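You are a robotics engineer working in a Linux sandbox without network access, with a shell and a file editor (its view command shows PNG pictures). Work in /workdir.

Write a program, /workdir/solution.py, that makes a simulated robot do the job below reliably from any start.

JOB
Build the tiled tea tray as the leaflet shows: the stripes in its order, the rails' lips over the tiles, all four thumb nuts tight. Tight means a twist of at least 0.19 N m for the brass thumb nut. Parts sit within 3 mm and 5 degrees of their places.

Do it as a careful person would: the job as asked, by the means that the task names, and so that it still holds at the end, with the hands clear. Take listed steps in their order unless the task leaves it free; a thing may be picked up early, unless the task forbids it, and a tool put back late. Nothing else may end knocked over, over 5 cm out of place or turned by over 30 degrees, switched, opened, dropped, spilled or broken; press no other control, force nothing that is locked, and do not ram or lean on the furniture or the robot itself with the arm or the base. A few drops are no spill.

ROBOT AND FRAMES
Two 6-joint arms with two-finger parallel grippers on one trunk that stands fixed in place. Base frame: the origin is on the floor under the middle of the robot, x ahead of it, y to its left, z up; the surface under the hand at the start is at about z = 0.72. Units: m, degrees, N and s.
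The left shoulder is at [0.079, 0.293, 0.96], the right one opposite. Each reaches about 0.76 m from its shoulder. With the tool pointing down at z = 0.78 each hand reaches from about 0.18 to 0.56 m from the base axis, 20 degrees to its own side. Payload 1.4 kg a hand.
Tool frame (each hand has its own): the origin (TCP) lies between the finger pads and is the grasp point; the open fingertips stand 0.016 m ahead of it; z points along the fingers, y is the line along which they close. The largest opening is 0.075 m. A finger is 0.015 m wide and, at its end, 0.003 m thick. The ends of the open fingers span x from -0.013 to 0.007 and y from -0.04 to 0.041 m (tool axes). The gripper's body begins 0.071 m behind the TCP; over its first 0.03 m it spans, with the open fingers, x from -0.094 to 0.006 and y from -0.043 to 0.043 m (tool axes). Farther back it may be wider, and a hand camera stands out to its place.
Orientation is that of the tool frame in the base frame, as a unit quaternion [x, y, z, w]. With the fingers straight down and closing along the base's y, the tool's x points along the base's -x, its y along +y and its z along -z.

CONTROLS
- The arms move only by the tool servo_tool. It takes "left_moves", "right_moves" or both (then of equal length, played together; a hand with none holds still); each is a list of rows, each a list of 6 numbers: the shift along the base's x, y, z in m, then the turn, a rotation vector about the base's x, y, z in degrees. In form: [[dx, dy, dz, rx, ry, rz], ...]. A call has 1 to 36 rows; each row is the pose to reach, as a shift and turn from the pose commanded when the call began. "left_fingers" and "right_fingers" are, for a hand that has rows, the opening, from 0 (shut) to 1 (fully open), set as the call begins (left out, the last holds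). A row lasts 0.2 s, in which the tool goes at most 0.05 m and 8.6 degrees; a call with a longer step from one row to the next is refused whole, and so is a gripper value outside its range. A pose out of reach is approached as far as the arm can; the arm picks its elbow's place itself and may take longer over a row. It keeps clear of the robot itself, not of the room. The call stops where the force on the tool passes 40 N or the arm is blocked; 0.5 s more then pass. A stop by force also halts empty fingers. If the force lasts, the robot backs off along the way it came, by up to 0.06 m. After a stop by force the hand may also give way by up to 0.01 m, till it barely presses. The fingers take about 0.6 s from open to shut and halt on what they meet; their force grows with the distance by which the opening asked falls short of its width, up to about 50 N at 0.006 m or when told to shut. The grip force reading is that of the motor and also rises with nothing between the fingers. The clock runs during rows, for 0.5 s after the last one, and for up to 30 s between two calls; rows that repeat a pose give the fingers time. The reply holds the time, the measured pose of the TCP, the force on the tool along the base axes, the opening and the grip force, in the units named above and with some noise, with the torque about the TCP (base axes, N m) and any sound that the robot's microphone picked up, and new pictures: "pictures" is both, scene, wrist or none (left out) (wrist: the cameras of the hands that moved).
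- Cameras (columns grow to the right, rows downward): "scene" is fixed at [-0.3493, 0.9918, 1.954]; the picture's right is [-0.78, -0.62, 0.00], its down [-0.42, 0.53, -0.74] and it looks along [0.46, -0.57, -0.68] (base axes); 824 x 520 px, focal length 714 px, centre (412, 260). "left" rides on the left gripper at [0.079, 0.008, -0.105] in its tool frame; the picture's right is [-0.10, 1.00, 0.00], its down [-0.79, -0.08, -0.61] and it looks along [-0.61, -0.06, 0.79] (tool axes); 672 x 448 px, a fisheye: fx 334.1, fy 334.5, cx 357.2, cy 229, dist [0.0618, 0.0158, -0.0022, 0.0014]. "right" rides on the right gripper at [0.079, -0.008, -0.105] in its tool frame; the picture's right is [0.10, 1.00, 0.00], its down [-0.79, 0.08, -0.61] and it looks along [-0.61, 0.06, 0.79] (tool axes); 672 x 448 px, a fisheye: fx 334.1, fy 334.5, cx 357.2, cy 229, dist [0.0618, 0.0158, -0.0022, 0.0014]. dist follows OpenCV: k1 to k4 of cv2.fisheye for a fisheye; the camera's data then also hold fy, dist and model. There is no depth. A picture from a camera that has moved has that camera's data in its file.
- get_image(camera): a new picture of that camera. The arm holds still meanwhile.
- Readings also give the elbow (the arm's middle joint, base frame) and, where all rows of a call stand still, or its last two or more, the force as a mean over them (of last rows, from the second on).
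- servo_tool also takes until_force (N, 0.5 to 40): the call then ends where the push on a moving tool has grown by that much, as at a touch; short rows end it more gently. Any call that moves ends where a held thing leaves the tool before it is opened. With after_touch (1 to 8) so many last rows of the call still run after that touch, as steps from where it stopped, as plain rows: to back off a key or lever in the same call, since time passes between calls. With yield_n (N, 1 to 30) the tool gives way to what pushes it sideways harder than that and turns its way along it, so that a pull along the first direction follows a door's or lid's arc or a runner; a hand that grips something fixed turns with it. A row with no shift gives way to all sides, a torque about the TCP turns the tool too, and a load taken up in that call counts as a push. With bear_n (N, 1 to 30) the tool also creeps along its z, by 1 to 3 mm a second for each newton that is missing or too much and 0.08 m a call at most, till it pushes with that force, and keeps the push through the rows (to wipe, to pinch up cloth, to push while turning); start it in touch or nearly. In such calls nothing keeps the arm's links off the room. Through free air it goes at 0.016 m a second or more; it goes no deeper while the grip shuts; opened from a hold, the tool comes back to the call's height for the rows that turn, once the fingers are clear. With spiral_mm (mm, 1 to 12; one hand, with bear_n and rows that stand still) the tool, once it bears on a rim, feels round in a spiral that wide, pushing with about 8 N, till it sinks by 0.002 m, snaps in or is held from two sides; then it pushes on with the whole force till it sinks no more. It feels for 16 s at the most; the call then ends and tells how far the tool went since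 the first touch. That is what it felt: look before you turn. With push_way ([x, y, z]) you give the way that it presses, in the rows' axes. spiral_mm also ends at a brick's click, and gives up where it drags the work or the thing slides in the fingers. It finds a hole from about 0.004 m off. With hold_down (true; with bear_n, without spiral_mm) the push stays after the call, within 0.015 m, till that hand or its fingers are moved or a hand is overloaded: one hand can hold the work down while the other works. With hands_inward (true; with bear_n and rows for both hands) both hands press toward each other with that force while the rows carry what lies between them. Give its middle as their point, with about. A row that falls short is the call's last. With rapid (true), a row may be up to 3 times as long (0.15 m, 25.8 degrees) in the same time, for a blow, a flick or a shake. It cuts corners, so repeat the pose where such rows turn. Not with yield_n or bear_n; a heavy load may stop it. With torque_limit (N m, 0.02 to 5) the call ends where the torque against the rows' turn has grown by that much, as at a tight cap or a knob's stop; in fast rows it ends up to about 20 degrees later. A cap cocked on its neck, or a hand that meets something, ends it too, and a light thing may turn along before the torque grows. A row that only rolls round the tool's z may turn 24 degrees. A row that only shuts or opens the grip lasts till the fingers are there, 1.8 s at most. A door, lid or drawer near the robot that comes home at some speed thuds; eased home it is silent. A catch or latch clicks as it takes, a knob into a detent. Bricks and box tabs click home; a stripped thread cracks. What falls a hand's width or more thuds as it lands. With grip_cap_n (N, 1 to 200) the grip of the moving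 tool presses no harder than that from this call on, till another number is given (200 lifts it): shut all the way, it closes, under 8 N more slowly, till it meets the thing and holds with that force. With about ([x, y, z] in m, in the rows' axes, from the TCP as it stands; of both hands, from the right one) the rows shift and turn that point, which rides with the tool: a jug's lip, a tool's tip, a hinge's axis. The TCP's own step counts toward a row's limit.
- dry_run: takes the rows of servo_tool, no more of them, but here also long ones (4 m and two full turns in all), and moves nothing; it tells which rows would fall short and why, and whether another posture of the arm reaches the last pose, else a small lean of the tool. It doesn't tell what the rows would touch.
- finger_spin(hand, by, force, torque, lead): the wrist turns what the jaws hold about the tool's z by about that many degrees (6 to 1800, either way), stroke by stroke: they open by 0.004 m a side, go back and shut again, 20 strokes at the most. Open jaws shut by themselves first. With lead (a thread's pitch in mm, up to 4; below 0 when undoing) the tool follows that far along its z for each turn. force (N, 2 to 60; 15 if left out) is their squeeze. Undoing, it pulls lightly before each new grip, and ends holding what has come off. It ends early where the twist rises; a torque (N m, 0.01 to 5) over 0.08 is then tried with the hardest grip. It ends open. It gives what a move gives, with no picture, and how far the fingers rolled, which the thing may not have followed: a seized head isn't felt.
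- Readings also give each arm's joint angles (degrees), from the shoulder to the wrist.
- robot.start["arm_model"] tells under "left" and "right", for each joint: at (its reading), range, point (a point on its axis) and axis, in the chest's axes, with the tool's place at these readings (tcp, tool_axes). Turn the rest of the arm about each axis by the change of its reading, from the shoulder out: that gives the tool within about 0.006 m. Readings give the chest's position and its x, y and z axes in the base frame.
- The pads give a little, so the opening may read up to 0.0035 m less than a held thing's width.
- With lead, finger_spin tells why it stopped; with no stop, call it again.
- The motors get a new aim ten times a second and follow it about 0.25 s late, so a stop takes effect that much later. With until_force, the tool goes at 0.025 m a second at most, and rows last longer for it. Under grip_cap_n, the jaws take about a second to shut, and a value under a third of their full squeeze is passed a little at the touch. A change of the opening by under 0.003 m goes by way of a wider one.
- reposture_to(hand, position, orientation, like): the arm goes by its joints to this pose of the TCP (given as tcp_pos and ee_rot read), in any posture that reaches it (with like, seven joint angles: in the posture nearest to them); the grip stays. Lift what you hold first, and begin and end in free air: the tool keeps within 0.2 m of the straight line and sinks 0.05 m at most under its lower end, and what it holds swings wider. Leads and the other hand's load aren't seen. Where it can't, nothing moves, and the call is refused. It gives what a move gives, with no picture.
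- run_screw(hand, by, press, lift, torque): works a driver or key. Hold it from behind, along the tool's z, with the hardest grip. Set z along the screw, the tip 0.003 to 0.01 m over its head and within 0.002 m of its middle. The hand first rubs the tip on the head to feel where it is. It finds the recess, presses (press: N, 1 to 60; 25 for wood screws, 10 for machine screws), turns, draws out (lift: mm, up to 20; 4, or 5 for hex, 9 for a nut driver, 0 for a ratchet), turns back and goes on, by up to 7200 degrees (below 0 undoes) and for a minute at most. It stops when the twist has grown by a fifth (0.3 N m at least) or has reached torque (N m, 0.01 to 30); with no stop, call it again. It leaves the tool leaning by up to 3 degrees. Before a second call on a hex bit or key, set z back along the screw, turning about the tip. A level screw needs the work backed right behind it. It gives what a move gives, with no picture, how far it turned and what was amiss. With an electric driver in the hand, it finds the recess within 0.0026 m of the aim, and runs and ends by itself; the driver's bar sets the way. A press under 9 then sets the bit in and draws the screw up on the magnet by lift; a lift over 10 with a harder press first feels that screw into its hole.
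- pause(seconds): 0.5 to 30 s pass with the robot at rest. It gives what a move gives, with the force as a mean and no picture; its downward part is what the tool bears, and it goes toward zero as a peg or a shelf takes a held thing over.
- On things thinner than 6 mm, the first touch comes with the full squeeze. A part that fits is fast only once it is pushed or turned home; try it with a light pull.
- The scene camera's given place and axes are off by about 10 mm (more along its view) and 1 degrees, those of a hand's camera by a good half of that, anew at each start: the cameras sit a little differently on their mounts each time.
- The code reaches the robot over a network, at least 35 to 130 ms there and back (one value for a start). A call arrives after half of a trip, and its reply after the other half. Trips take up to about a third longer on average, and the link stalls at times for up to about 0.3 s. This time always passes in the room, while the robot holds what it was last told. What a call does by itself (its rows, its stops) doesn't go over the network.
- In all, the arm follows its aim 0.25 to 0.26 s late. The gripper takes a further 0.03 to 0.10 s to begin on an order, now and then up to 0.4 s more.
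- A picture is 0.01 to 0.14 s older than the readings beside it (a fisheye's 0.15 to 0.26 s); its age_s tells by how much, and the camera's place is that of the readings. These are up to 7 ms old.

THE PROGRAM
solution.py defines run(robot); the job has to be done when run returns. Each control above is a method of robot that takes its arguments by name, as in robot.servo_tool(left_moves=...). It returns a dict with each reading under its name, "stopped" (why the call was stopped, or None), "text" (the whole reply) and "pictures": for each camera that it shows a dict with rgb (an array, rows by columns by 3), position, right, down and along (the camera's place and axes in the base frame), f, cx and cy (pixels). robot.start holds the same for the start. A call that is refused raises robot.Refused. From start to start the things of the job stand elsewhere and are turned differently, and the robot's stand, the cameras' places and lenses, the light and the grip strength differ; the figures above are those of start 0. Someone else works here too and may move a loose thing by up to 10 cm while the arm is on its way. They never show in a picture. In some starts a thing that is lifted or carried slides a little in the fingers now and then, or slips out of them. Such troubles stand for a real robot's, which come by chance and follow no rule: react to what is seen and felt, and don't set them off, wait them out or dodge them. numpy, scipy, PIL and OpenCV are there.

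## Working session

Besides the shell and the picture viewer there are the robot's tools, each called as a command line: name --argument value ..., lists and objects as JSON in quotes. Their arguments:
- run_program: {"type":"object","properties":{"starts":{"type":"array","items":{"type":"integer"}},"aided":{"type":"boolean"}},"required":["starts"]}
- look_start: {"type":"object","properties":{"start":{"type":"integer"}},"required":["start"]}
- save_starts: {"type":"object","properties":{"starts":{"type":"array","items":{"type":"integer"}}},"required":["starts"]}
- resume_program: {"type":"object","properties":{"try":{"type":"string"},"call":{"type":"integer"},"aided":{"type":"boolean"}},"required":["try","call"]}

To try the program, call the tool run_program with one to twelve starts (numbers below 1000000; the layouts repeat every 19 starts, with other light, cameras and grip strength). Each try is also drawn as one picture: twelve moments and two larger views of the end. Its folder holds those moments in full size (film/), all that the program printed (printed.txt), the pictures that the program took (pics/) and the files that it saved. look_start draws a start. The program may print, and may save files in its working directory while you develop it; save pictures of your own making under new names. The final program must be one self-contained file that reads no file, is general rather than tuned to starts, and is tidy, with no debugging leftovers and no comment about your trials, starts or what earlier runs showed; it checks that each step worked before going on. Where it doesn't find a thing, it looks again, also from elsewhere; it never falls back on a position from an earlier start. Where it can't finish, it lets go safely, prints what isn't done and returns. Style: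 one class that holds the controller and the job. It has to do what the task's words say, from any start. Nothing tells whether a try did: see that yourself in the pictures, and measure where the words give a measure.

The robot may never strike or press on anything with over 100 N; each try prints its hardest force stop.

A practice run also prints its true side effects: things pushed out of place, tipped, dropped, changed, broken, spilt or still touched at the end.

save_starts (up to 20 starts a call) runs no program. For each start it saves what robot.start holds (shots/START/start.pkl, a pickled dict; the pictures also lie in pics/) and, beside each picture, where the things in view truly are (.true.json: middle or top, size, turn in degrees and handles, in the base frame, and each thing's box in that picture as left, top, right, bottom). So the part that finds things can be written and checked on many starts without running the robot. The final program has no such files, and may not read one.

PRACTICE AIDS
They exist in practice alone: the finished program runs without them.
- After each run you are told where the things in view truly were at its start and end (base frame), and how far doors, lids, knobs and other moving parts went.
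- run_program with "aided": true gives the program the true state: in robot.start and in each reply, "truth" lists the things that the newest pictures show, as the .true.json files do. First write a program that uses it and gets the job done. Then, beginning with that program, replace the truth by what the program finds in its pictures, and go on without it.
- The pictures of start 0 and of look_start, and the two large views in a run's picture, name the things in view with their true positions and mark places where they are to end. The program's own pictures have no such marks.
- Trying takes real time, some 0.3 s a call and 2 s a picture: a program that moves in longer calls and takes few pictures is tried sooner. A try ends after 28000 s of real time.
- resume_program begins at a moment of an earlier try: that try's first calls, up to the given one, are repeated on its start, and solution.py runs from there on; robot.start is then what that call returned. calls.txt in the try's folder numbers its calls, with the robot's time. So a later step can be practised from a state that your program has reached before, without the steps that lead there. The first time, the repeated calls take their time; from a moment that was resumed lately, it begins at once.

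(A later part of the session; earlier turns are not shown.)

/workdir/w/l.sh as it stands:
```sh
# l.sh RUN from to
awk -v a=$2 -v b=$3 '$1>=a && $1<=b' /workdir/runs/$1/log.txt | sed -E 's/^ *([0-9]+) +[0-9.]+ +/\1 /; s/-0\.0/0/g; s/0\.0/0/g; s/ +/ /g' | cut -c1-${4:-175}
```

```bash
cd /workdir; bash w/l.sh 017_start107 228 310 150 | grep -v -e ' \. ' | head -120
```

```text
229 look [-0.5 -0.4 -0.3 0.1 -0.1 0] fix [-0.2 0.2 -0.1 0 0.2 -0.1] share 0.70 focus 0.67 [427.3 37.9 740 -0.5] tilt 00
231 look [1.3 -0.7 0 0 0.2 0.1] fix [1.3 -0.7 0 0 0.2 0.1] share 0.71 focus 0.54 [428.2 37.9 740 -0.6] tilt 00
231 PLAN tile-black [428.2 37.9 740 -0.6] right cost 0.20 off -200 rot [0 0 0] spot None
234 gripped tile-black gap 15.00 of 16.00
236 look [2.3 -0.8 0.1 0 -0.1 -0.1] fix [2.3 -0.8 0.1 0 -0.1 -0.1] share 0.77 held 0.60 [-19.0 -0.2 21.3] [0 -0.3 0]
237 look [0.3 -0.9 -0.2 0.1 0.2 0] fix [2.6 -1.6 -0.1 0.2 0.1 -0.1] share 0.74 held 0.67 [-19.2 -0.1 22.0] [0 0.1 -0.2]
237 line_up [1.0 -3.7 0 0.1 -0.2 0.3]
238 firm [-0.3 0.4 -0.1 -0.1 -0.1 -0.1] fix [2.3 -1.3 -0.2 0.1 0 -0.2] share 0.72 held 0.77 [-19.0 -0.4 21.4] [0 -0.2 -0.4]
238 line_up [-0.8 -0.4 -0.4 0 -0.1 0.4]
239 down [-5.2 -0.4]
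240 firm [-1.1 1.2 0.2 0 0 0.2] fix [1.3 -0.1 0 0.1 0 0] share 0.76 held 0.76 [-19.2 -0.1 22.0] [0 0.1 -0.3]
240 line_up [-0.5 0.9 -1.1 -0.3 0 0]
240 insert [-0.5 0.9 -0.8 -0.3 0 0] [-0.6 -0.8]
242 look [0.2 0.1 -0.4 -0.1 -0.1 0] fix [1.5 -0.1 -0.4 0 -0.2 0.1] share 0.77 focus 0.74 [425.9 -94.5 730 -0.2] tilt 00
242 TILE 11 merit 0.74 [-0.2 1.0 0 0 0 0]
242 STEP 13 the check of the tiles
244 look [0.3 -0.9 0 -0.1 0.1 0] fix [0.3 -0.9 0 -0.1 0.1 0] share 0.62
245 look [-0.4 -0.3 0 0.1 0.2 0.1] fix [-0.1 -1.2 0 0.1 0.2 0] share 0.78
247 look [0.4 -0.3 0 0.1 0 0.1] fix [0.4 -0.3 0 0.1 0 0.1] share 0.75
248 look [1.3 -1.3 -0.3 -0.1 0.2 -0.3] fix [1.7 -1.6 -0.2 0.1 0.2 -0.1] share 0.73
248 INSPECT tile-white 0.90 [0.7 -0.2 0.1 -0.6 0 0.2]
248 INSPECT tile-white 0.87 [0.7 0.2 0.2 -1.3 0.1 0.3]
248 INSPECT tile-beige 0.90 [0.6 -0.2 0.2 -0.8 0.1 0.4]
248 INSPECT tile-black 0.72 [-0.7 -0.2 0.2 -1.1 -0.3 0.3]
248 INSPECT tile-black 0.73 [0.6 0.3 0.2 1.6 0.2 0.4]
248 INSPECT tile-grey 0.77 [-0.7 -0.1 0.7 -4.2 -0.3 0.3]
248 INSPECT tile-grey 0.76 [0.6 -0.5 0.3 0.3 0.3 0.2]
248 INSPECT tile-white 0.85 [0.6 0.1 0.1 -1.0 0 0.2]
248 INSPECT tile-grey 0.82 [0.5 1.1 0.4 0.3 0.1 0.2]
248 INSPECT tile-beige 0.76 [0.5 -0.3 -0.4 -0.3 -0.5 0]
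248 INSPECT tile-white 0.80 [0.5 0.6 0.5 0.7 -0.2 0.6]
248 INSPECT tile-black 0.70 [-0.1 1.2 0.2 1.7 0 0.2]
248 STEP 14 the front rail
249 look [1.2 -0.4 -0.8 0.1 0.5 -0.1] fix [1.2 -0.4 -0.8 0.1 0.5 -0.1] share 0.72 focus 0.77 [485.3 -244.7 728.0 -0.3] tilt 00
249 PLAN rail [485.3 -244.7 728.0 -0.3] right cost 09 off -105.00 rot [0 0 0] spot [426.7 36.4 740 14.7]
251 gripped rail gap 27.60 of 28.00
253 look [0.3 -0.2 -0.2 0.1 0.1 0.2] fix [0.3 -0.2 -0.2 0.1 0.1 0.2] share 0.78 held 0.60 [-105.4 2.7 25.5] [0 0.4 0.1]
256 look [0.5 -0.6 -0.6 0 -0.1 0] fix [0.8 -0.9 -0.8 0.1 0 0.2] share 0.76 focus 0.43 [426.4 36.0 740 14.8] tilt 00
257 look [1.2 -1.1 -1.7 0.1 0.2 -0.1] fix [1.2 -1.1 -1.7 0.1 0.2 -0.1] share 0.74 focus 0.77 [485.4 -187.1 728.0 -0.2] tilt 00
257 PLAN rail [485.4 -187.1 728.0 -0.2] right cost 0.13 off -105.00 rot [0 0 0] spot [426.9 86.4 740 14.7]
260 gripped rail gap 27.60 of 28.00
262 look [0.5 -0.4 -0.1 0 0.1 0.2] fix [0.5 -0.4 -0.1 0 0.1 0.2] share 0.78 held 0.58 [-105.1 2.8 24.8] [0 -0.2 0]
265 look [0.6 -0.7 -0.3 0 -0.2 -0.1] fix [1.1 -1.1 -0.4 0 -0.1 0.1] share 0.75 focus 0.45 [428.6 85.0 740 14.8] tilt 00
267 look [1.0 -0.2 0.3 0 0.3 0.1] fix [1.0 -0.2 0.3 0 0.3 0.1] share 0.56
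268 look [0 0.7 -0.1 0 -0.2 0.1] fix [1.0 0.5 0.2 0 0.2 0.2] share 0.63
268 scan [428.6 85.0 720] found rail [429.1 84.9 740.6 14.6] 0.77 missing []
269 look [1.5 0.5 0.2 0.1 0 0.2] fix [1.5 0.5 0.2 0.1 0 0.2] share 0.72 focus 0.51 [428.8 85.0 740 14.6] tilt 00
269 PLAN rail [428.8 85.0 740 14.6] left cost 0.42 off -105.00 rot [0 0 0] spot None
271 gripped rail gap 27.70 of 28.00
273 look [0.2 -1.5 0.3 -0.2 0.4 0] fix [0.2 -1.5 0.3 -0.2 0.4 0] share 0.75 held 0.49 [-104.8 2.6 23.7] [0 -0.2 -0.2]
274 firm [0.3 1.8 0.1 0.1 0 0] fix [0.5 0.4 0.6 -0.1 0.4 0] share 0.75 held 0.53 [-104.6 2.6 23.5] [0 0.2 -0.1]
274 line_up [-5.2 -0.7 -1.2 -0.4 0 -0.2]
275 firm [0.4 -0.6 -0.4 0 0 0.1] fix [0.8 -0.3 0.2 -0.1 0.4 0.1] share 0.77 held 0.44 [-104.8 2.5 23.5] [0 -0.6 0.1]
275 line_up [0.5 0.4 -1.4 0.1 0.7 0]
276 firm [-1.1 -0.7 0.6 0 0 -0.4] fix [-0.3 -1.0 0.8 -0.1 0.4 -0.2] share 0.74 held 0.55 [-104.6 2.6 23.6] [0 0.2 -0.1]
276 line_up [-1.1 -1.0 0.8 0.3 -0.6 -0.1]
277 firm [0.7 0.5 -0.1 0 0 0.2] fix [0.4 -0.5 0.7 -0.1 0.3 0] share 0.76 held 0.51 [-104.5 2.5 23.3] [0 -0.7 0.2]
277 line_up [-0.5 0.3 -1.4 0.2 0.5 -0.2]
278 firm [-0.2 -0.1 -0.2 0 0 -0.2] fix [0.2 -0.6 0.5 -0.1 0.4 -0.2] share 0.75 held 0.50 [-104.5 2.6 23.4] [0 0.2 -0.1]
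278 line_up [0 -0.4 0.4 -0.2 -0.4 0]
279 firm [-0.9 0.3 0.6 0 0 0.3] fix [-0.8 -0.4 1.1 -0.1 0.3 0.1] share 0.73 held 0.53 [-104.5 2.5 23.3] [0 0 0.1]
279 PECK rail aim [0 0 0] at [-1.5 -0.1 -9.1 0.1 0.3 -0.1] ends [-8.3 -9.9] [ True True]
280 firm [0.4 0 0.2 0.1 0 0] fix [-0.5 -0.4 1.3 -0.1 0.4 0.1] share 0.73 held 0.53 [-103.8 2.6 23.9] [0 2.4 0.2]
280 PECK rail aim [0 0 0] at [-1.2 -0.2 -18.1 0 -2.1 -0.2] ends [-23.8 -12.5] [ True True]
283 look [0.8 -0.8 -2.0 0 -0.1 0.1] fix [0.5 -1.2 -0.7 -0.1 0.2 0.1] share 0.77 focus 0.63 [345.3 38.0 734.5 -89.9] tilt 1.02
283 THREAD end 0.63 [-1.1 1.1 1.5 -0.2 1.0 0.3]
284 look [-0.6 0.4 1.5 0.2 0 -0.4] fix [-0.1 -0.8 0.8 0.1 0.3 -0.2] share 0.69
285 look [-0.4 0.1 -0.1 -0.2 -0.1 0.1] fix [-0.5 -0.7 0.6 -0.1 0.2 -0.1] share 0.64
287 look [0.2 -0.3 -0.3 0.1 0.2 0.1] fix [0.2 -0.3 -0.3 0.1 0.2 0.1] share 0.63
288 look [0.5 -1.1 1.5 -0.3 0.1 -0.2] fix [0.7 -1.4 1.3 -0.1 0.3 -0.1] share 0.70
288 INSPECT rail 0.31 [-0.5 3.6 0.9 0.7 0.2 0.9]
288 TROUBLE the rail is not seated
292 look [0.4 -1.7 -0.6 0.1 0 0] fix [0.4 -1.7 -0.6 0.1 0 0] share 0.65
293 look [1.1 1.8 0.6 0.1 0.2 0.2] fix [1.5 0.1 -0.1 0.2 0.2 0.2] share 0.54
293 scan [347.8 37.3 720] found rail [345.3 37.5 752.8 -90.4] 0.78 missing []
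295 look [0.9 0.8 -0.1 0.1 0.1 -0.1] fix [0.9 0.8 -0.1 0.1 0.1 -0.1] share 0.73 focus 0.62 [345.5 36.9 753.6 -90.4] tilt 7.41
295 PLAN rail [345.5 36.9 753.6 -90.4] right cost 0.28 off 105.00 rot [0 0 180] spot None
298 gripped rail gap 27.70 of 28.00
300 look [0.5 -1.3 0.7 -0.1 0.2 0.1] fix [1.4 -0.5 0.5 0.1 0.3 0] share 0.73 held 0.65 [105.9 2.6 24.5] [0 0 -0.2]
301 firm [-0.1 -0.6 -0.3 -0.1 0.1 0] fix [1.3 -1.0 0.3 -0.1 0.3 -0.1] share 0.78 held 0.62 [106.1 2.6 24.6] [0 0.4 -0.2]
301 line_up [2.0 -0.1 -2.5 -0.2 -1.0 0.1]
302 firm [-0.4 0.2 0.1 -0.1 0 0.2] fix [0.9 -0.8 0.4 -0.1 0.4 0.1] share 0.78 held 0.60 [106.0 2.5 24.6] [0 0.4 -0.2]
302 line_up [0.5 0.3 -1.0 0.1 -0.3 0]
303 firm [-0.7 1.3 0.3 0.1 0 0.1] fix [0.2 0.5 0.6 0 0.3 0.1] share 0.78 held 0.62 [106.1 2.6 24.6] [0 0.5 -0.2]
303 line_up [0.1 0.6 0 0.4 -0.1 -0.2]
304 firm [0.5 -0.1 0.3 0 -0.2 0.1] fix [0.7 0.4 1.0 0 0.2 0.2] share 0.78 held 0.61 [106.0 2.6 24.6] [0 0.4 -0.1]
304 line_up [0.3 -0.6 0 0.1 0.1 0.2]
305 firm [-0.5 0 -0.4 0 0.1 -0.1] fix [0.1 0.4 0.6 0 0.3 0.1] share 0.78 held 0.62 [106.0 2.6 24.5] [0 0.2 -0.1]
305 line_up [-0.1 -0.9 0.7 -0.1 0.3 0.2]
306 firm [0.1 -0.5 0 0 0 0] fix [0.3 -0.1 0.6 0 0.3 0.1] share 0.78 held 0.62 [106.0 2.6 24.5] [0 0.4 -0.2]
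306 line_up [-1.0 0.7 -0.7 -0.1 0 -0.2]
307 firm [-0.2 0 -0.2 0 0.1 0] fix [0.1 0 0.4 0 0.3 0] share 0.78 held 0.63 [106.0 2.6 24.6] [0 0.3 -0.1]
307 line_up [-0.5 0.2 -0.8 -0.2 0 -0.3]
308 firm [0 0.3 0.3 -0.1 0 0.1] fix [0.1 0.3 0.7 -0.1 0.3 0.2] share 0.79 held 0.60 [105.9 2.6 24.3] [0 0.1 -0.2]
308 PECK rail aim [0 0 0] at [0.8 0.3 -7.9 -0.2 0.2 -0.3] ends [-7.3 -8.4] [ True True]
309 firm [-0.1 0.3 0.2 0 0 -0.1] fix [-0.1 0.6 0.9 0 0.3 0.1] share 0.79 held 0.50 [105.4 2.4 24.1] [0 -1.6 -0.2]
309 PECK rail aim [0 0 0] at [1.0 0.1 -16.6 -0.1 1.9 -0.3] ends [-11.5 -21.8] [ True True]
```

```bash
cd /workdir; cat w/v.py; cat w/n2.py; cat w/b1.py
```

```text
"python w/v.py run call[:x0,y0,w,h] ... [-s scale] [-n]  -> w/a.png"
from lib import *
def looks(run):
    out={}; f=open(rundir(run)+'/looks.pkl','rb')
    while True:
        try: r=pickle.load(f); out[r[0]]=r
        except EOFError: return out
def look_view(run,n,R=None,L=None):
    R=R or replies(run,[n]); L=L or looks(run)
    _,side,pose,wood,tool,gap,things=L[n]
    view=make_view(R[n][2]['pictures'][side],pose,wood); mask_hand(view,tool,gap)
    return view,[make_part(k,c,p) for k,c,p in things],tool
if __name__=='__main__':
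    a=sys.argv[1:]; scale=1.4; plain='-n' in a; cols=2
    if plain: a.remove('-n')
    if '-s' in a: i=a.index('-s'); scale=float(a[i+1]); del a[i:i+2]
    if '-c' in a: i=a.index('-c'); cols=int(a[i+1]); del a[i:i+2]
    ims=[]; run=None
    for c in a:
        if 'start' in c: run=c; continue
        n=int(c.split(':')[0]); R=replies(run,[n]); L=looks(run) if os.path.exists(rundir(run)+'/looks.pkl') else {}
        if n in L:
            view,parts,tool=look_view(run,n,R,L); im=draw(view,[] if plain else parts,scale,mask=False,gain=120)
        else: im=cv2.resize(list(R[n][2]['pictures'].values())[0]['rgb'][...,::-1],None,fx=scale,fy=scale,interpolation=cv2.INTER_CUBIC)
        if ':' in c:
            x,y,w,h=[int(int(v)*scale) for v in c.split(':')[1].split(',')]; im=im[y:y+h,x:x+w]
        im=np.ascontiguousarray(im); cv2.putText(im,str(n),(5,20),0,.7,(255,0,255),2); ims.append(im)
    cv2.imwrite('w/a.png',mont(ims,min(cols,len(ims))))
from lib import *
from v import looks, look_view
from b1 import crop
run=sys.argv[1]; p=np.array([float(v)/1000 for v in sys.argv[2].split(',')]); a,z=int(sys.argv[3]),int(sys.argv[4]); r=int(sys.argv[5]) if len(sys.argv)>5 else 110
L=looks(run); good=[]
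for n,(_,side,pose,wood,tool,gap,things) in L.items():
    if a<=n<=z:
        l=apply(inverse(pose),p)
        if l[2]>0.3*norm(l) and norm(l)<.7: good.append(n)
R=replies(run,good); ims=[]
for n in good:
    view,_,_=look_view(run,n,R,L)
    if sample(view.clear,project(view,p[None]),True)[0]>0 or len(sys.argv)>6:
        im=np.ascontiguousarray(crop(view,p,r,260/2/r)); cv2.putText(im,str(n),(5,20),0,.7,(255,0,255),2); ims.append(im)
if len(ims)>18: ims=[ims[int(i)] for i in np.linspace(0,len(ims)-1,18)]
cv2.imwrite('/workdir/w/a.png',mont(ims,6))
from lib import *
def state(run,pat):
    n,st,ex=pickle.load(open(sorted(glob.glob('/workdir/runs/%s/st/*%s*.pkl'%(run,pat)))[0],'rb'))
    b=TrayBuilder.__new__(TrayBuilder); vars(b).update(st); return b,ex
def crop(view,p,r=70,s=2.2):
    u=project(view,np.array([p]))[0].astype(int); im=np.pad(view.image[...,::-1],((r+300,r+300),(r+300,r+300),(0,0)))
    u=np.clip(u,-299,900); return cv2.resize(im[u[1]+300:u[1]+300+2*r,u[0]+300:u[0]+300+2*r] if u[1]<740 else im[:2*r,:2*r],None,fx=s,fy=s,interpolation=cv2.INTER_CUBIC)
if __name__=='__main__':
    rows=[]
    for run,pats,p in (('015_start97',('0162_scan','0177_scan'),(.614,.097,.725)),('015_start95',('step9',),(.662,.246,.725))):
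        ims=[]
        if run.endswith('97'):
            for pat in pats:
                b,(views,place)=state(run,pat); ims+=[crop(v,p,110,1.4) for v in views]
        else:
            b,(sightings,shots)=state(run,'shots')
            views=best_views([b.develop(s) for s in sightings+shots],np.array(p),4); ims=[crop(v,p,110,1.4) for v in views]
        rows.append(np.hstack((ims+[0*ims[0]]*4)[:4]))
    cv2.imwrite('/workdir/w/a.png',np.vstack(rows))
```

```bash
cd /workdir; python w/v.py 017_start107 265 279 280 283 309 312 -s 1.2 -n; bash w/l.sh 017_start107 278 283 190;  bash w/l.sh 017_start107 309 345 150 | grep -v -e ' \. ' -e line_up -e firm
```

```text
278 . l [342.9 148.2 797.7 -89.9] lag [0.3 1.5 -1.2 0.4 -0.2 -0.2] F [-0.4 0.3 -1.3] Mz 00 G 58 gap 27.7 PIC 
278 firm [-0.2 -0.1 -0.2 0 0 -0.2] fix [0.2 -0.6 0.5 -0.1 0.4 -0.2] share 0.75 held 0.50 [-104.5 2.6 23.4] [0 0.2 -0.1]
278 line_up [0 -0.4 0.4 -0.2 -0.4 0]
279 . l [343.9 149.0 784.8 -90] lag [0.8 1.1 -0.3 0.1 -0.1 -0.2] F [-1.5 1.4 0.1] Mz 02 G 58 gap 27.7 PIC 
279 firm [-0.9 0.3 0.6 0 0 0.3] fix [-0.8 -0.4 1.1 -0.1 0.3 0.1] share 0.73 held 0.53 [-104.5 2.5 23.3] [0 0 0.1]
279 PECK rail aim [0 0 0] at [-1.5 -0.1 -9.1 0.1 0.3 -0.1] ends [-8.3 -9.9] [ True True]
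280 . l [343.7 148.8 771.7 -90] lag [-0.1 1.3 0.9 0.2 0 -0.1] F [-0.6 -0.2 3.6] Mz 02 G 58 gap 27.7 PIC 
280 firm [0.4 0 0.2 0.1 0 0] fix [-0.5 -0.4 1.3 -0.1 0.4 0.1] share 0.73 held 0.53 [-103.8 2.6 23.9] [0 2.4 0.2]
280 PECK rail aim [0 0 0] at [-1.2 -0.2 -18.1 0 -2.1 -0.2] ends [-23.8 -12.5] [ True True]
281 . l [343.5 148.4 763.3 -90] lag [-0.1 1.7 4.3 0.3 0 -0.2] F [-1.9 1.7 13.7] Mz 02 G 58 gap 27.7 
282 . l [343.7 148.3 764.7 -90] lag [0.1 1.6 5.7 0.3 0 -0.2] F [0.9 -0.4 0.8] Mz 02 G 0 gap 38.5 
283 . l [344.1 148.3 804.3 -90.1] lag [0.2 -0.3 -0.5 0 0 -0.1] F [0.3 -1.0 -1.7] Mz 02 G 0 gap 38.5 PIC 
283 look [0.8 -0.8 -2.0 0 -0.1 0.1] fix [0.5 -1.2 -0.7 -0.1 0.2 0.1] share 0.77 focus 0.63 [345.3 38.0 734.5 -89.9] tilt 1.02
283 THREAD end 0.63 [-1.1 1.1 1.5 -0.2 1.0 0.3]
309 PECK rail aim [0 0 0] at [1.0 0.1 -16.6 -0.1 1.9 -0.3] ends [-11.5 -21.8] [ True True]
312 look [0.5 -0.1 -0.3 -0.2 0 -0.2] fix [0.6 0.5 0.5 -0.2 0.4 -0.1] share 0.75 focus 0.53 [346.4 35.6 733.4 -91.4] tilt 0.21
312 THREAD end 0.53 [1.2 2.2 0.4 0.2 -0.1 -1.1]
314 look [0.3 -0.3 1.5 0.1 0.4 -0.1] fix [0.3 -0.3 1.5 0.1 0.4 -0.1] share 0.65
315 look [-0.4 -0.7 -0.8 -0.2 -0.1 -0.1] fix [-0.2 -0.9 0.7 -0.1 0.3 -0.1] share 0.61
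317 look [0.9 -0.3 0 0.1 0.2 0.2] fix [0.9 -0.3 0 0.1 0.2 0.2] share 0.64
318 look [0.3 -1.2 1.1 -0.2 0.2 -0.2] fix [1.2 -1.6 1.2 -0.1 0.4 0] share 0.73
318 INSPECT rail 0.26 [1.5 3.7 0.3 0.5 -0.7 -1.6]
318 TROUBLE the rail is not seated
322 look [-0.5 -1.5 0.1 0.2 -0.1 0.1] fix [-0.5 -1.5 0.1 0.2 -0.1 0.1] share 0.64
323 wide register 0.54 0.54
323 wide register 0.54 0.54
323 wide register 0.54 0.54
323 wide register 0.54 0.54
323 wide register 0.54 0.54
323 wide register 0.54 0.54
323 wide register 0.54 0.54
323 wide register 0.54 0.54
323 look [1.3 0.7 0 -0.1 0.2 0] fix [0.8 -0.7 0 0.1 0.2 0.1] share 0.54
323 scan [347.9 35.3 720] found rail [345.8 40.7 759.0 -92.2] 0.61 missing []
325 look [0.2 0.2 0.8 -0.2 0.3 0.1] fix [0.2 0.2 0.8 -0.2 0.3 0.1] share 0.75 focus 0.62 [344.7 34.2 759.1 -90.7] tilt 7.11
325 PLAN rail [344.7 34.2 759.1 -90.7] right cost 0.30 off 105.00 rot [0 0 180] spot None
328 gripped rail gap 27.30 of 28.00
330 board slid [4.4 -0.5 0 0 0 0.8]
330 look [-1.0 -0.4 -0.4 0.3 0 -0.3] fix [-0.8 -0.1 0.3 0.1 0.3 -0.2] share 0.73 held 0.61 [105.5 2.5 25.6] [0 -2.0 0.2]
335 PECK rail aim [0 0 0] at [-0.2 0 -9.3 -0.1 -0.2 0.2] ends [-9.8 -8.8] [ True True]
336 PECK rail aim [0 0 0] at [-0.1 0 -17.4 0 0.1 0.2] ends [-17.3 -17.6] [ True True]
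339 look [-0.1 0.4 -0.6 0 0.1 0.1] fix [-1.6 1.5 0.2 0 0.4 0] share 0.75 focus 0.52 [348.4 34.9 733.5 -90.1] tilt 0.37
339 THREAD end 0.52 [1.2 1.9 0.5 0 -0.4 -0.5]
341 look [-0.8 1.0 0.8 -0.1 0.3 -0.2] fix [-0.8 1.0 0.8 -0.1 0.3 -0.2] share 0.67
342 look [-0.4 -0.7 0 0.1 0.1 -0.1] fix [-1.1 0.2 0.8 0 0.3 -0.3] share 0.60
344 look [-1.1 0.6 0.2 0.1 0.3 0.1] fix [-1.1 0.6 0.2 0.1 0.3 0.1] share 0.63
345 look [0.5 -1.5 0.8 -0.3 0.1 -0.3] fix [-0.5 -0.9 1.1 -0.2 0.4 -0.2] share 0.72
345 INSPECT rail 0.28 [1.0 0.7 -0.3 0.2 -0.4 -0.1]
345 TROUBLE the rail is not seated
```

View /workdir/w/a.png

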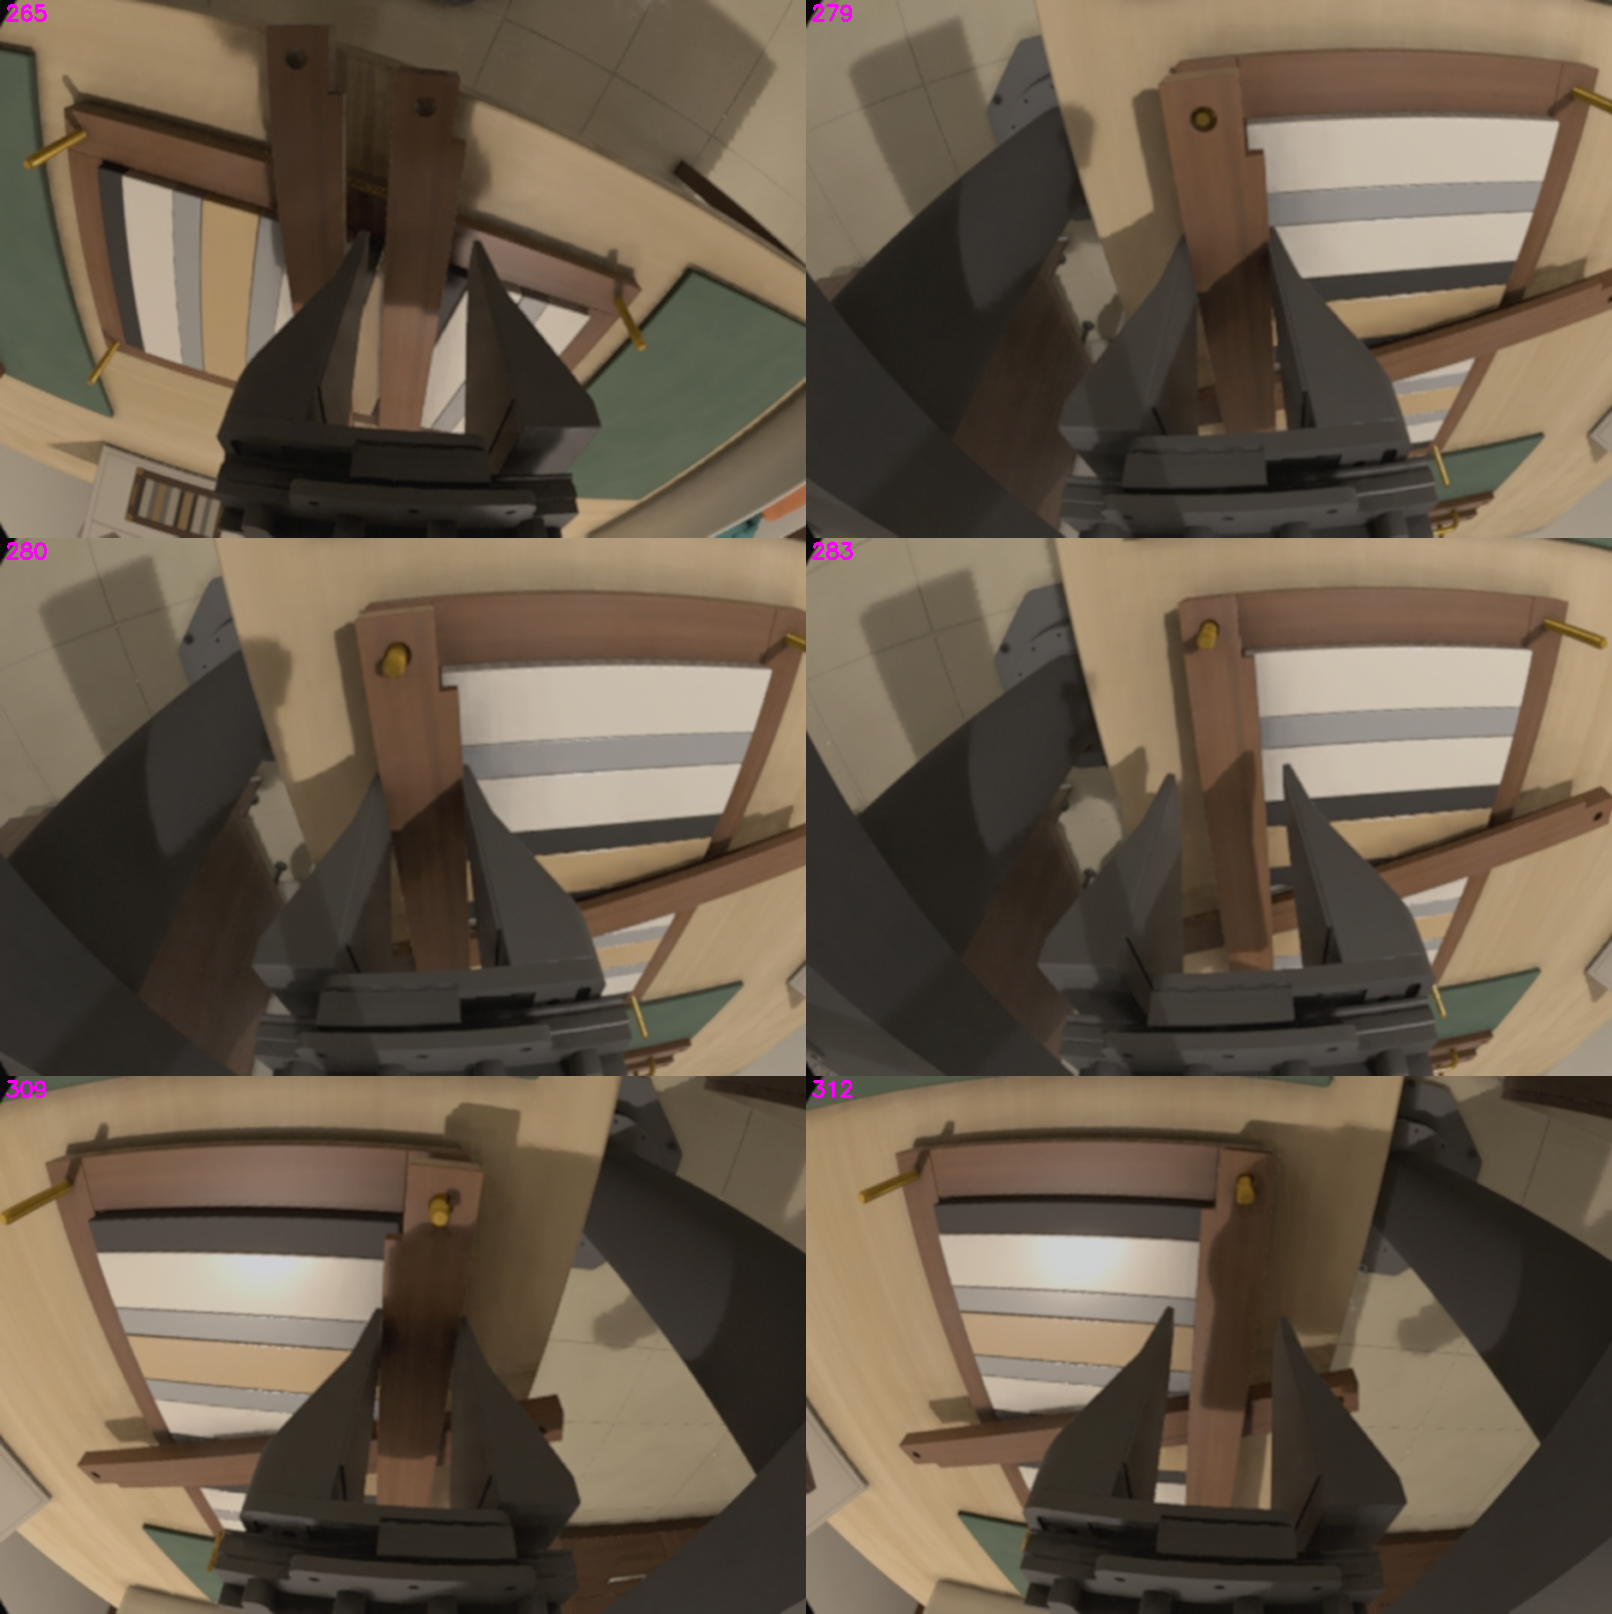

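```bash
cd /workdir; bash w/l.sh 017_start111 232 470 140 | grep -v -e ' \. ' -e line_up -e firm -e ' look .*share [0-9.]*$' -e 'INSPECT tile' -e down -e 'wide reg' -e 'NUT 0' | head -120
```

```text
235 insert [-0.3 0.6 -0.4 0 -0.5 0.2] [-0.2 0.2]
237 look [1.2 -0.1 -0.6 0 -0.2 -0.1] fix [1.2 -0.4 -1.1 0 -0.3 0] share 0.73 focus 0.93 [471.1 -219.5 730 0.2] tilt 00
237 TILE 10 merit 0.93 [0.5 0.7 0 0 0 0.3]
237 STEP 12 tile 12
239 look [0 0.3 0 0 0 0] fix [0 0.3 0 0 0 0] share 01 focus 05 [579.0 225.4 728.0 -0.8] tilt 00
239 TROUBLE the tile is not where it was
242 look [0 0 0 0 0 0] fix [0 0 0 0 0 0] share None
243 look [0 0 0 0 0 0] fix [0 0 0 0 0 0] share None
243 scan [579.0 225.4 720] found tile-black [507.5 188.0 728.6 -0.1] 0.62 missing []
244 look [0.3 -1.8 0 0 0.3 0] fix [0.3 -1.8 0 0 0.3 0] share 0.65 focus 0.71 [507.6 189.0 728.0 -0.1] tilt 00
244 PLAN tile-black [507.6 189.0 728.0 -0.1] left cost 0.27 off -32.23 rot [0 -8.0 0] spot [435.7 -86.5 740 -30]
247 gripped tile-black gap 14.70 of 16.00
249 look [-0.2 -1.7 0.5 0.2 0.3 0.1] fix [-0.2 -1.7 0.5 0.2 0.3 0.1] share 0.65 held 0.74 [-33.1 0 21.6] [0 -8.0 -0.1]
252 look [0 0.4 -0.7 0 0.1 -0.1] fix [-0.2 -1.4 -0.3 0.2 0.3 0] share 0.65 focus 0.78 [436.1 -86.4 740 -29.9] tilt 00
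254 look [0 -0.5 0.3 0 0.2 0.4] fix [0 -0.5 0.3 0 0.2 0.4] share 0.64 focus 0.73 [436.1 -86.3 740 -30] tilt 00
254 PLAN tile-black [436.1 -86.3 740 -30] right cost 0.23 off -200 rot [0 0 0] spot None
256 gripped tile-black gap 14.90 of 16.00
258 look [1.7 -0.8 -0.5 0.1 -0.1 0] fix [1.7 -0.8 -0.5 0.1 -0.1 0] share 0.70 held 0.68 [-21.1 -0.1 20.7] [0 -0.3 -0.1]
259 look [-0.2 -0.2 0 0 0 -0.2] fix [1.6 -0.9 -0.6 0.1 -0.1 -0.2] share 0.73 held 0.75 [-21.3 -0.2 21.8] [0 0.3 -0.1]
266 insert [0.3 0.1 -0.8 -0.1 0.1 -0.6] [0.2 -0.9]
268 look [0.2 -1.2 -0.4 0.1 0 -0.1] fix [1.3 -0.7 -1.2 0.1 -0.2 0] share 0.76 focus 0.76 [470.9 -242.4 730 0.1] tilt 00
268 TILE 11 merit 0.76 [0.3 1.0 0 0 0 0.1]
268 STEP 13 the check of the tiles
272 STEP 14 the front rail
273 look [1.1 -0.5 -1.6 -0.1 0.2 0] fix [1.1 -0.5 -1.6 -0.1 0.2 0] share 0.77 focus 0.79 [522.5 -337.8 728.0 -0.5] tilt 00
273 PLAN rail [522.5 -337.8 728.0 -0.5] right cost 0.27 off -105.00 rot [0 0 0] spot [470.7 -111.6 740 -30]
275 gripped rail gap 27.60 of 28.00
277 look [0 -0.4 0.1 0 0.3 0.3] fix [0 -0.4 0.1 0 0.3 0.3] share 0.74 held 0.58 [-105.1 2.7 24.9] [0 0 -0.1]
280 look [0.3 -0.4 -0.2 -0.1 -0.1 -0.1] fix [0.3 -0.7 -0.2 -0.1 0.2 0.2] share 0.73 focus 0.54 [471.1 -112.0 740 -29.9] tilt 00
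282 look [1.1 -0.3 -0.2 0 0 0.2] fix [1.1 -0.3 -0.2 0 0 0.2] share 0.71 focus 0.66 [471.0 -111.9 740 -29.9] tilt 00
282 PLAN rail [471.0 -111.9 740 -29.9] left cost 0.23 off -115.00 rot [0 0 0] spot None
285 gripped rail gap 27.60 of 28.00
287 look [-0.9 -0.4 0.1 0 0.2 -0.3] fix [0.1 -0.6 -0.2 0 0.2 -0.1] share 0.76 held 0.57 [-115.1 2.7 22.4] [0 0.6 0.2]
291 PECK rail aim [0 0 0] at [0.2 0.8 -8.4 -0.2 -0.1 0] ends [-8.7 -8.2] [ True True]
292 PECK rail aim [0 0 0] at [-0.3 0.8 -22.8 -0.3 0 0.2] ends [-22.8 -22.8] [ True True]
295 look [0.8 0.4 -0.5 0 0.1 0.1] fix [0 -0.4 0 -0.1 0.3 0] share 0.77 focus 0.58 [387.2 -110.5 733.0 -90] tilt 00
295 THREAD end 0.58 [-1.0 -1.0 0 0 0 0]
300 INSPECT rail 0.60 [-0.7 0 6.4 4.8 -1.3 0.1]
300 TROUBLE the rail is not seated
304 look [0.2 0.2 0.8 -0.1 0.2 0] fix [0.2 0.2 0.8 -0.1 0.2 0] share 0.77 focus 0.60 [388.3 -109.7 740 -90] tilt 4.90
304 PLAN rail [388.3 -109.7 740 -90] left cost 0.26 off -105.00 rot [0 0 0] spot None
306 gripped rail gap 27.60 of 28.00
308 look [-1.6 -1.6 -0.2 -0.3 0.3 -0.5] fix [-1.3 -1.4 0.5 -0.4 0.5 -0.5] share 0.80 held 0.62 [-107.4 2.3 24.1] [0 -1.7 -0.5]
320 PECK rail aim [0 0 0] at [0 1.8 -9.5 0.4 -0.2 0.6] ends [-10.1 -8.9] [ True True]
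321 PECK rail aim [0 0 0] at [-0.8 2.2 -23.1 0.2 0.1 0.4] ends [-22.7 -23.4] [ True True]
324 look [-0.3 0.1 -0.8 0.2 -0.4 0.2] fix [-0.6 -0.7 -0.1 -0.2 0.1 -0.1] share 0.69 focus 0.52 [387.1 -111.4 733.0 -90] tilt 00
324 THREAD end 0.52 [-0.1 -1.1 0 0 0 0.1]
329 INSPECT rail 0.58 [0.1 -0.1 6.5 4.5 -1.2 0.1]
329 TROUBLE the rail is not seated
333 look [0 -0.2 0.7 -0.2 0.3 0.1] fix [0 -0.2 0.7 -0.2 0.3 0.1] share 0.76 focus 0.61 [388.3 -110.4 739.8 -90] tilt 4.73
333 PLAN rail [388.3 -110.4 739.8 -90] left cost 0.26 off -105.00 rot [0 0 0] spot None
336 gripped rail gap 27.80 of 28.00
338 look [0.7 0.6 -0.4 0.1 -0.2 0] fix [0.8 0.4 0.2 -0.1 0.1 0.1] share 0.78 held 0.53 [-105.6 2.6 24.0] [0 0.4 0.1]
344 PECK rail aim [0 0 0] at [-0.1 0.2 -9.1 0.1 0.2 0.1] ends [-8.7 -9.5] [ True True]
345 PECK rail aim [0 0 0] at [0 0.2 -22.6 0.1 0.1 0.1] ends [-22.2 -22.9] [ True True]
348 look [0.7 -0.2 -0.8 0.1 0 0.1] fix [-0.2 -0.8 0 -0.1 0.2 0] share 0.78 focus 0.58 [387.3 -111.8 733.0 -89.8] tilt 00
348 THREAD end 0.58 [0.3 -0.9 0 0 0 0.2]
353 INSPECT rail 0.59 [0.3 0.1 6.5 5.1 -1.0 0.1]
353 TROUBLE the rail is not seated
357 look [-0.5 -0.5 1.0 -0.2 0.3 -0.1] fix [-0.5 -0.5 1.0 -0.2 0.3 -0.1] share 0.76 focus 0.58 [388.3 -110.8 740.2 -90] tilt 5.32
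357 PLAN rail [388.3 -110.8 740.2 -90] left cost 0.26 off -105.00 rot [0 0 0] spot None
361 gripped rail gap 27.60 of 28.00
363 look [1.6 1.3 -0.7 0.1 -0.1 0.3] fix [1.2 0.9 0.1 -0.1 0.2 0.2] share 0.78 held 0.48 [-104.3 2.3 24.3] [0 0.9 -0.2]
370 PECK rail aim [0 0 0] at [-1.7 0.1 -10.3 0.2 0.6 0.2] ends [-8.7 -11.8] [ True True]
371 PECK rail aim [0 0 0] at [-1.0 0.8 -22.2 0.3 -0.4 0.3] ends [-23.2 -21.2] [ True True]
374 look [0.5 -0.1 -0.4 0.1 0 0] fix [0.8 0.6 0.4 -0.1 0.2 0.1] share 0.79 focus 0.62 [388.7 -111.9 733.0 -89.9] tilt 00
374 THREAD end 0.62 [0.4 0.5 0 0 0 0.1]
379 INSPECT rail 0.62 [0.6 0.6 0.1 0.4 0 0.1]
379 STEP 15 the back rail
380 look [0.9 -0.3 -1.9 -0.2 0.3 0.1] fix [0.9 -0.3 -1.9 -0.2 0.3 0.1] share 0.80 focus 0.80 [521.9 -395.4 728.0 -0.4] tilt 00
380 PLAN rail [521.9 -395.4 728.0 -0.4] right cost 0.47 off -105.00 rot [0 0 0] spot None
383 gripped rail gap 27.60 of 28.00
385 look [-0.5 1.3 -0.4 0.2 0.2 0.2] fix [-0.5 1.3 -0.4 0.2 0.2 0.2] share 0.74 held 0.60 [-104.5 2.7 24.6] [0 0.3 -0.2]
394 PECK rail aim [0 0 0] at [-0.3 0.6 -9.3 0.1 -0.2 0.2] ends [-9.7 -8.8] [ True True]
395 PECK rail aim [0 0 0] at [-0.2 0 -21.5 0 -0.2 0.1] ends [-22.0 -21.1] [ True True]
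398 look [-0.5 0.5 -1.7 0.2 0.1 0] fix [-0.7 0.3 -2.3 0.5 0.3 0.1] share 0.73 focus 0.53 [552.5 -111.4 733.0 90] tilt 00
398 THREAD end 0.53 [0.2 0.7 0 0 0 0.1]
403 INSPECT rail 0.67 [0.2 -0.3 0 -0.3 0.2 0]
403 STEP 16 the left bar
405 look [-1.0 0.9 -0.6 0.2 0.2 0.1] fix [-1.0 0.9 -0.6 0.2 0.2 0.1] share 0.81 focus 0.84 [591.1 -457.3 728.0 -0.5] tilt 00
405 PLAN bar [591.1 -457.3 728.0 -0.5] right cost 0.70 off -52.23 rot [0 -8.0 0] spot None
409 gripped bar gap 22.20 of 23.00
411 look [-1.9 0.2 0.4 0.1 0.1 0.3] fix [-1.9 0.2 0.4 0.1 0.1 0.3] share 0.71 held 0.59 [-51.4 0 22.6] [0 -8.1 -0.2]
415 PECK bar aim [0 0 0] at [-1.3 0.2 -10.1 0.1 0.4 0.1] ends [-9.5 -10.7] [ True True]
416 PECK bar aim [0 0 0] at [-1.6 0.4 -16.7 0 0.5 0] ends [-16.0 -17.3] [ True True]
419 look [0.2 1.0 0.3 0 0.2 -0.1] fix [-0.8 -0.5 0.8 0 0.3 0] share 0.71 focus 0.59 [469.5 42.0 747.0 -0.1] tilt 00
419 THREAD end 0.59 [-1.3 0.6 0 0 0 0]
424 INSPECT bar 0.61 [-1.0 0.4 0.6 0 -0.3 0.2]
424 STEP 17 the right bar
426 look [-0.2 0.8 -0.8 0 0 0.1] fix [-0.2 0.8 -0.8 0 0 0.1] share 0.82 focus 0.84 [590.8 -519.7 728.0 -0.6] tilt 00
426 PLAN bar [590.8 -519.7 728.0 -0.6] right cost 0.83 off -44.41 rot [0 -16.0 0] spot None
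428 gripped bar gap 21.80 of 23.00
430 look [0.6 0.3 0.1 0.1 0.1 0.1] fix [0.6 0.3 0.1 0.1 0.1 0.1] share 0.75 held 0.61 [-46.0 -0.1 22.5] [0.1 -15.7 0.4]
438 PECK bar aim [0 0 0] at [0.6 0.3 -9.4 -0.1 0.2 -0.1] ends [-9.1 -9.7] [ True True]
439 PECK bar aim [0 0 0] at [-0.4 -0.8 -15.8 -0.1 0 -0.1] ends [-15.7 -15.8] [ True True]
442 look [-0.9 -0.3 0.2 -0.2 0 -0.2] fix [-0.4 -0.4 0.3 -0.1 0.1 -0.1] share 0.76 focus 0.65 [469.1 -266.0 747.0 -0.2] tilt 00
442 THREAD end 0.65 [-1.5 -1.4 0 0 0 -0.1]
446 INSPECT bar 0.58 [-0.9 -1.3 0.4 -0.4 -0.1 0.1]
446 STEP 18 nut 1
447 look [0.9 0.2 0.1 0.3 0 -0.2] fix [0.9 0.2 0.1 0.3 0 -0.2] share 0.46 focus 0.72 [324.8 -492.9 731.7 -35.0] tilt 83.64
448 look [0.9 1.0 -1.4 -0.1 -0.1 0.1] fix [1.8 1.2 -1.3 0.2 -0.1 -0.1] share 0.54 focus 0.74 [340.5 -491.9 724.9 0.6] tilt 34.55
449 look [-1.1 -2.2 1.1 0 0.1 -0.1] fix [0.7 -0.9 -0.2 0.2 0 -0.2] share 0.46 focus 0.67 [325.8 -486.6 733.6 57.7] tilt 91.47
450 look [0 0.4 -0.7 -0.2 0 0.2] fix [0.7 -0.6 -0.9 0 0 0] share 0.41 focus 0.70 [339.6 -492.6 724.4 5.6] tilt 31.81
451 look [0.6 0.3 0.5 0.1 0 0.1] fix [1.2 -0.2 -0.4 0.1 0 0.1] share 0.47 focus 0.64 [323.7 -491.7 734.4 165.4] tilt 95.72
452 look [0.1 0.9 -0.7 0 0 -0.2] fix [1.4 0.7 -1.1 0.1 0 -0.1] share 0.68 focus 0.70 [340.2 -492.0 724.9 1.8] tilt 33.94
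453 look [-0.7 -0.5 1.2 0 0 0.1] fix [0.7 0.2 0.1 0.1 0 0] share 0.46 focus 0.69 [324.5 -491.7 732.9 -157.3] tilt 91.45
454 look [1.0 1.0 -1.2 0 0 0.1] fix [1.7 1.2 -1.1 0.2 0 0] share 0.65 focus 0.71 [340.4 -492.1 724.9 -4.1] tilt 35.10
455 look [-1.5 -1.7 1.0 0 0.1 -0.2] fix [0.2 -0.4 -0.1 0.1 0.1 -0.1] share 0.50 focus 0.74 [324.5 -493.7 732.7 -87.9] tilt 91.45
456 look [1.6 1.2 -1.3 0 -0.4 0.1] fix [1.9 0.7 -1.4 0.2 -0.3 -0.1] share 0.70 focus 0.77 [340.6 -492.4 724.6 -0.6] tilt 34.46
456 TROUBLE no grip on the nut serves
459 look [-0.2 0.1 -0.2 0.2 0.2 0] fix [-0.2 0.1 -0.2 0.2 0.2 0] share 0.45 focus 0.64 [327.1 -485.0 736.0 58.6] tilt 107.44
460 look [-0.4 -0.2 -0.4 -0.2 -0.1 0] fix [-0.6 0 -0.6 0 0.1 0] share 0.43 focus 0.73 [338.5 -491.6 725.0 5.5] tilt 32.46
461 look [1.4 0 0.2 0 -0.1 0.1] fix [0.9 0 -0.4 0 0 0.1] share 0.50 focus 0.66 [324.8 -485.2 734.1 56.0] tilt 92.69
462 look [-0.2 0 -0.2 0 0 -0.1] fix [0.7 0.1 -0.5 0 0 0] share 0.28 focus 0.69 [340 -491.7 725.4 0.8] tilt 33.91
463 look [0.2 0.3 0.7 0.1 0 -0.1] fix [0.9 0.3 0.1 0.1 0.1 -0.1] share 0.45 focus 0.70 [326.2 -485.9 735.1 63.0] tilt 101.39
464 look [-2.2 0.7 -0.3 -0.1 0 0.1] fix [-1.3 1.0 -0.2 0 0.1 0] share 0.34 focus 0.71 [337.9 -491.3 725.0 1.7] tilt 32.22
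465 look [1.6 -0.5 0.1 0.1 0.1 0] fix [0.3 0.5 -0.1 0.1 0.1 0] share 0.43 focus 0.66 [325.4 -485.4 736.5 68.1] tilt 106.54
466 look [-1.0 -0.2 -1.0 0 -0.1 0.1] fix [-0.6 0.3 -1.1 0.1 0 0.1] share 0.40 focus 0.72 [338.9 -490.4 725.4 -5.0] tilt 34.85
467 look [1.2 0.1 1.1 0.1 0.1 -0.1] fix [0.5 0.4 0 0.1 0.1 -0.1] share 0.51 focus 0.74 [324.2 -487.4 733.7 65.7] tilt 92.26
468 look [0.9 0 -0.7 -0.2 -0.1 0.1] fix [1.4 0.4 -0.7 0 0 0] share 0.45 focus 0.70 [340 -492.3 724.9 2.3] tilt 33.22
```

```bash
cd /workdir; python w/v.py 017_start111 447:180,60,320,260 448:180,60,320,260 449:180,60,320,260 450:180,60,320,260 295:150,20,420,340 297:150,20,420,340 298:150,20,420,340 300:150,20,420,340 -s 1.4 -c 4 -n; bash w/l.sh 017_start111 292 300 190 | grep -e ' \. '; bash w/l.sh 017_start111 470 720 140 | grep -e PLAN -e TROUBLE -e gripped -e STEP -e scan -e RAKE
```

```text
292 . l [396.7 -1.6 773.7 -88.4] lag [1.1 0.8 0.2 0.1 0.2 0.2] F [-2.4 1.7 -0.6] Mz 02 G 56 gap 27.6 PIC 
293 . l [396.5 -1.3 762.7 -88.7] lag [0.5 0.8 1.1 0.1 0.3 -0.2] F [-0.1 -0.9 2.4] Mz 06 G 56 gap 27.6 
294 . l [397.0 -2.2 761.2 -88.8] lag [1.0 -0.1 -0.4 -0.2 0 -0.3] F [0.4 0.1 1.0] Mz 02 G 0 gap 38.6 
295 . l [397.7 -1.5 799.4 -88.8] lag [0.7 0.1 -1.8 0 0 0] F [4.2 -4.1 -1.0] Mz 03 G 0 gap 38.6 PIC 
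296 . l [389.6 2.9 829.2 -74.8] lag [1.2 0.6 -1.5 0.1 -0.2 -0.1] F [2.1 -2.3 0.1] Mz 01 G 43 gap 0.1 PIC 
297 . l [404.3 5.3 830 -4.2] lag [0.1 -0.5 0.3 0 -0.1 -0.1] F [-1.5 1.4 0.5] Mz 00 G 43 gap 0.1 PIC 
298 . l [260.2 488.4 946.2 42.9] lag [-0.4 -0.4 -0.9 0.2 0.2 0] F [-1.4 -2.2 -0.6] Mz 01 G 43 gap 0.1 
299 . r [397.1 -229.0 826.7 -23.0] lag [0.2 0.3 -1.1 0.3 0 0] F [-3.1 -0.8 0.2] Mz 06 G 43 gap 0 PIC 
300 . r [390.3 -232.8 826.4 46.9] lag [0.6 -0.1 -0.9 -0.1 0.1 -0.1] F [0.2 0.5 -1.7] Mz 04 G 43 gap 0 PIC 
480 TROUBLE no grip on the nut serves
492 TROUBLE no grip on the nut serves
504 TROUBLE no grip on the nut serves
516 TROUBLE no grip on the nut serves
528 TROUBLE no grip on the nut serves
540 TROUBLE no grip on the nut serves
545 PLAN nut [347.7 -547.9 726.5 -7.5] right cost 0.24 off -1.31 rot [0 -6.0 0] spot [470.7 -111.6 740 -90]
547 gripped nut gap 24.70 of 25.60
553 PLAN nut [470.5 -111.3 740.9 0] right cost 0.14 off 00 rot [0 0 0] spot None
555 gripped nut gap 24.80 of 25.60
614 STEP 19 nut 2
615 PLAN nut [417.9 -649.4 720 0] right cost 0.16 off -2.23 rot [0 -8.0 0] spot [470.7 -111.6 740 -90]
618 gripped nut gap 24.10 of 25.60
625 PLAN nut [471.1 -111.7 740 0] left cost 1.44 off -6.51 rot [0 -24.0 0] spot None
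627 gripped nut gap 25.00 of 25.60
696 STEP 20 nut 3
698 PLAN nut [505.4 -622.2 720 0] right cost 1.16 off -4.41 rot [0 -16.0 0] spot None
703 gripped nut gap 24.60 of 25.60Traceback (most recent call last):
  File "/workdir/w/v.py", line 24, in <module>
    else: im=cv2.resize(list(R[n][2]['pictures'].values())[0]['rgb'][...,::-1],None,fx=scale,fy=scale,interpolation=cv2.INTER_CUBIC)
                        ~~~~~~~~~~~~~~~~~~~~~~~~~~~~~~~~~~^^^
IndexError: list index out of range
```

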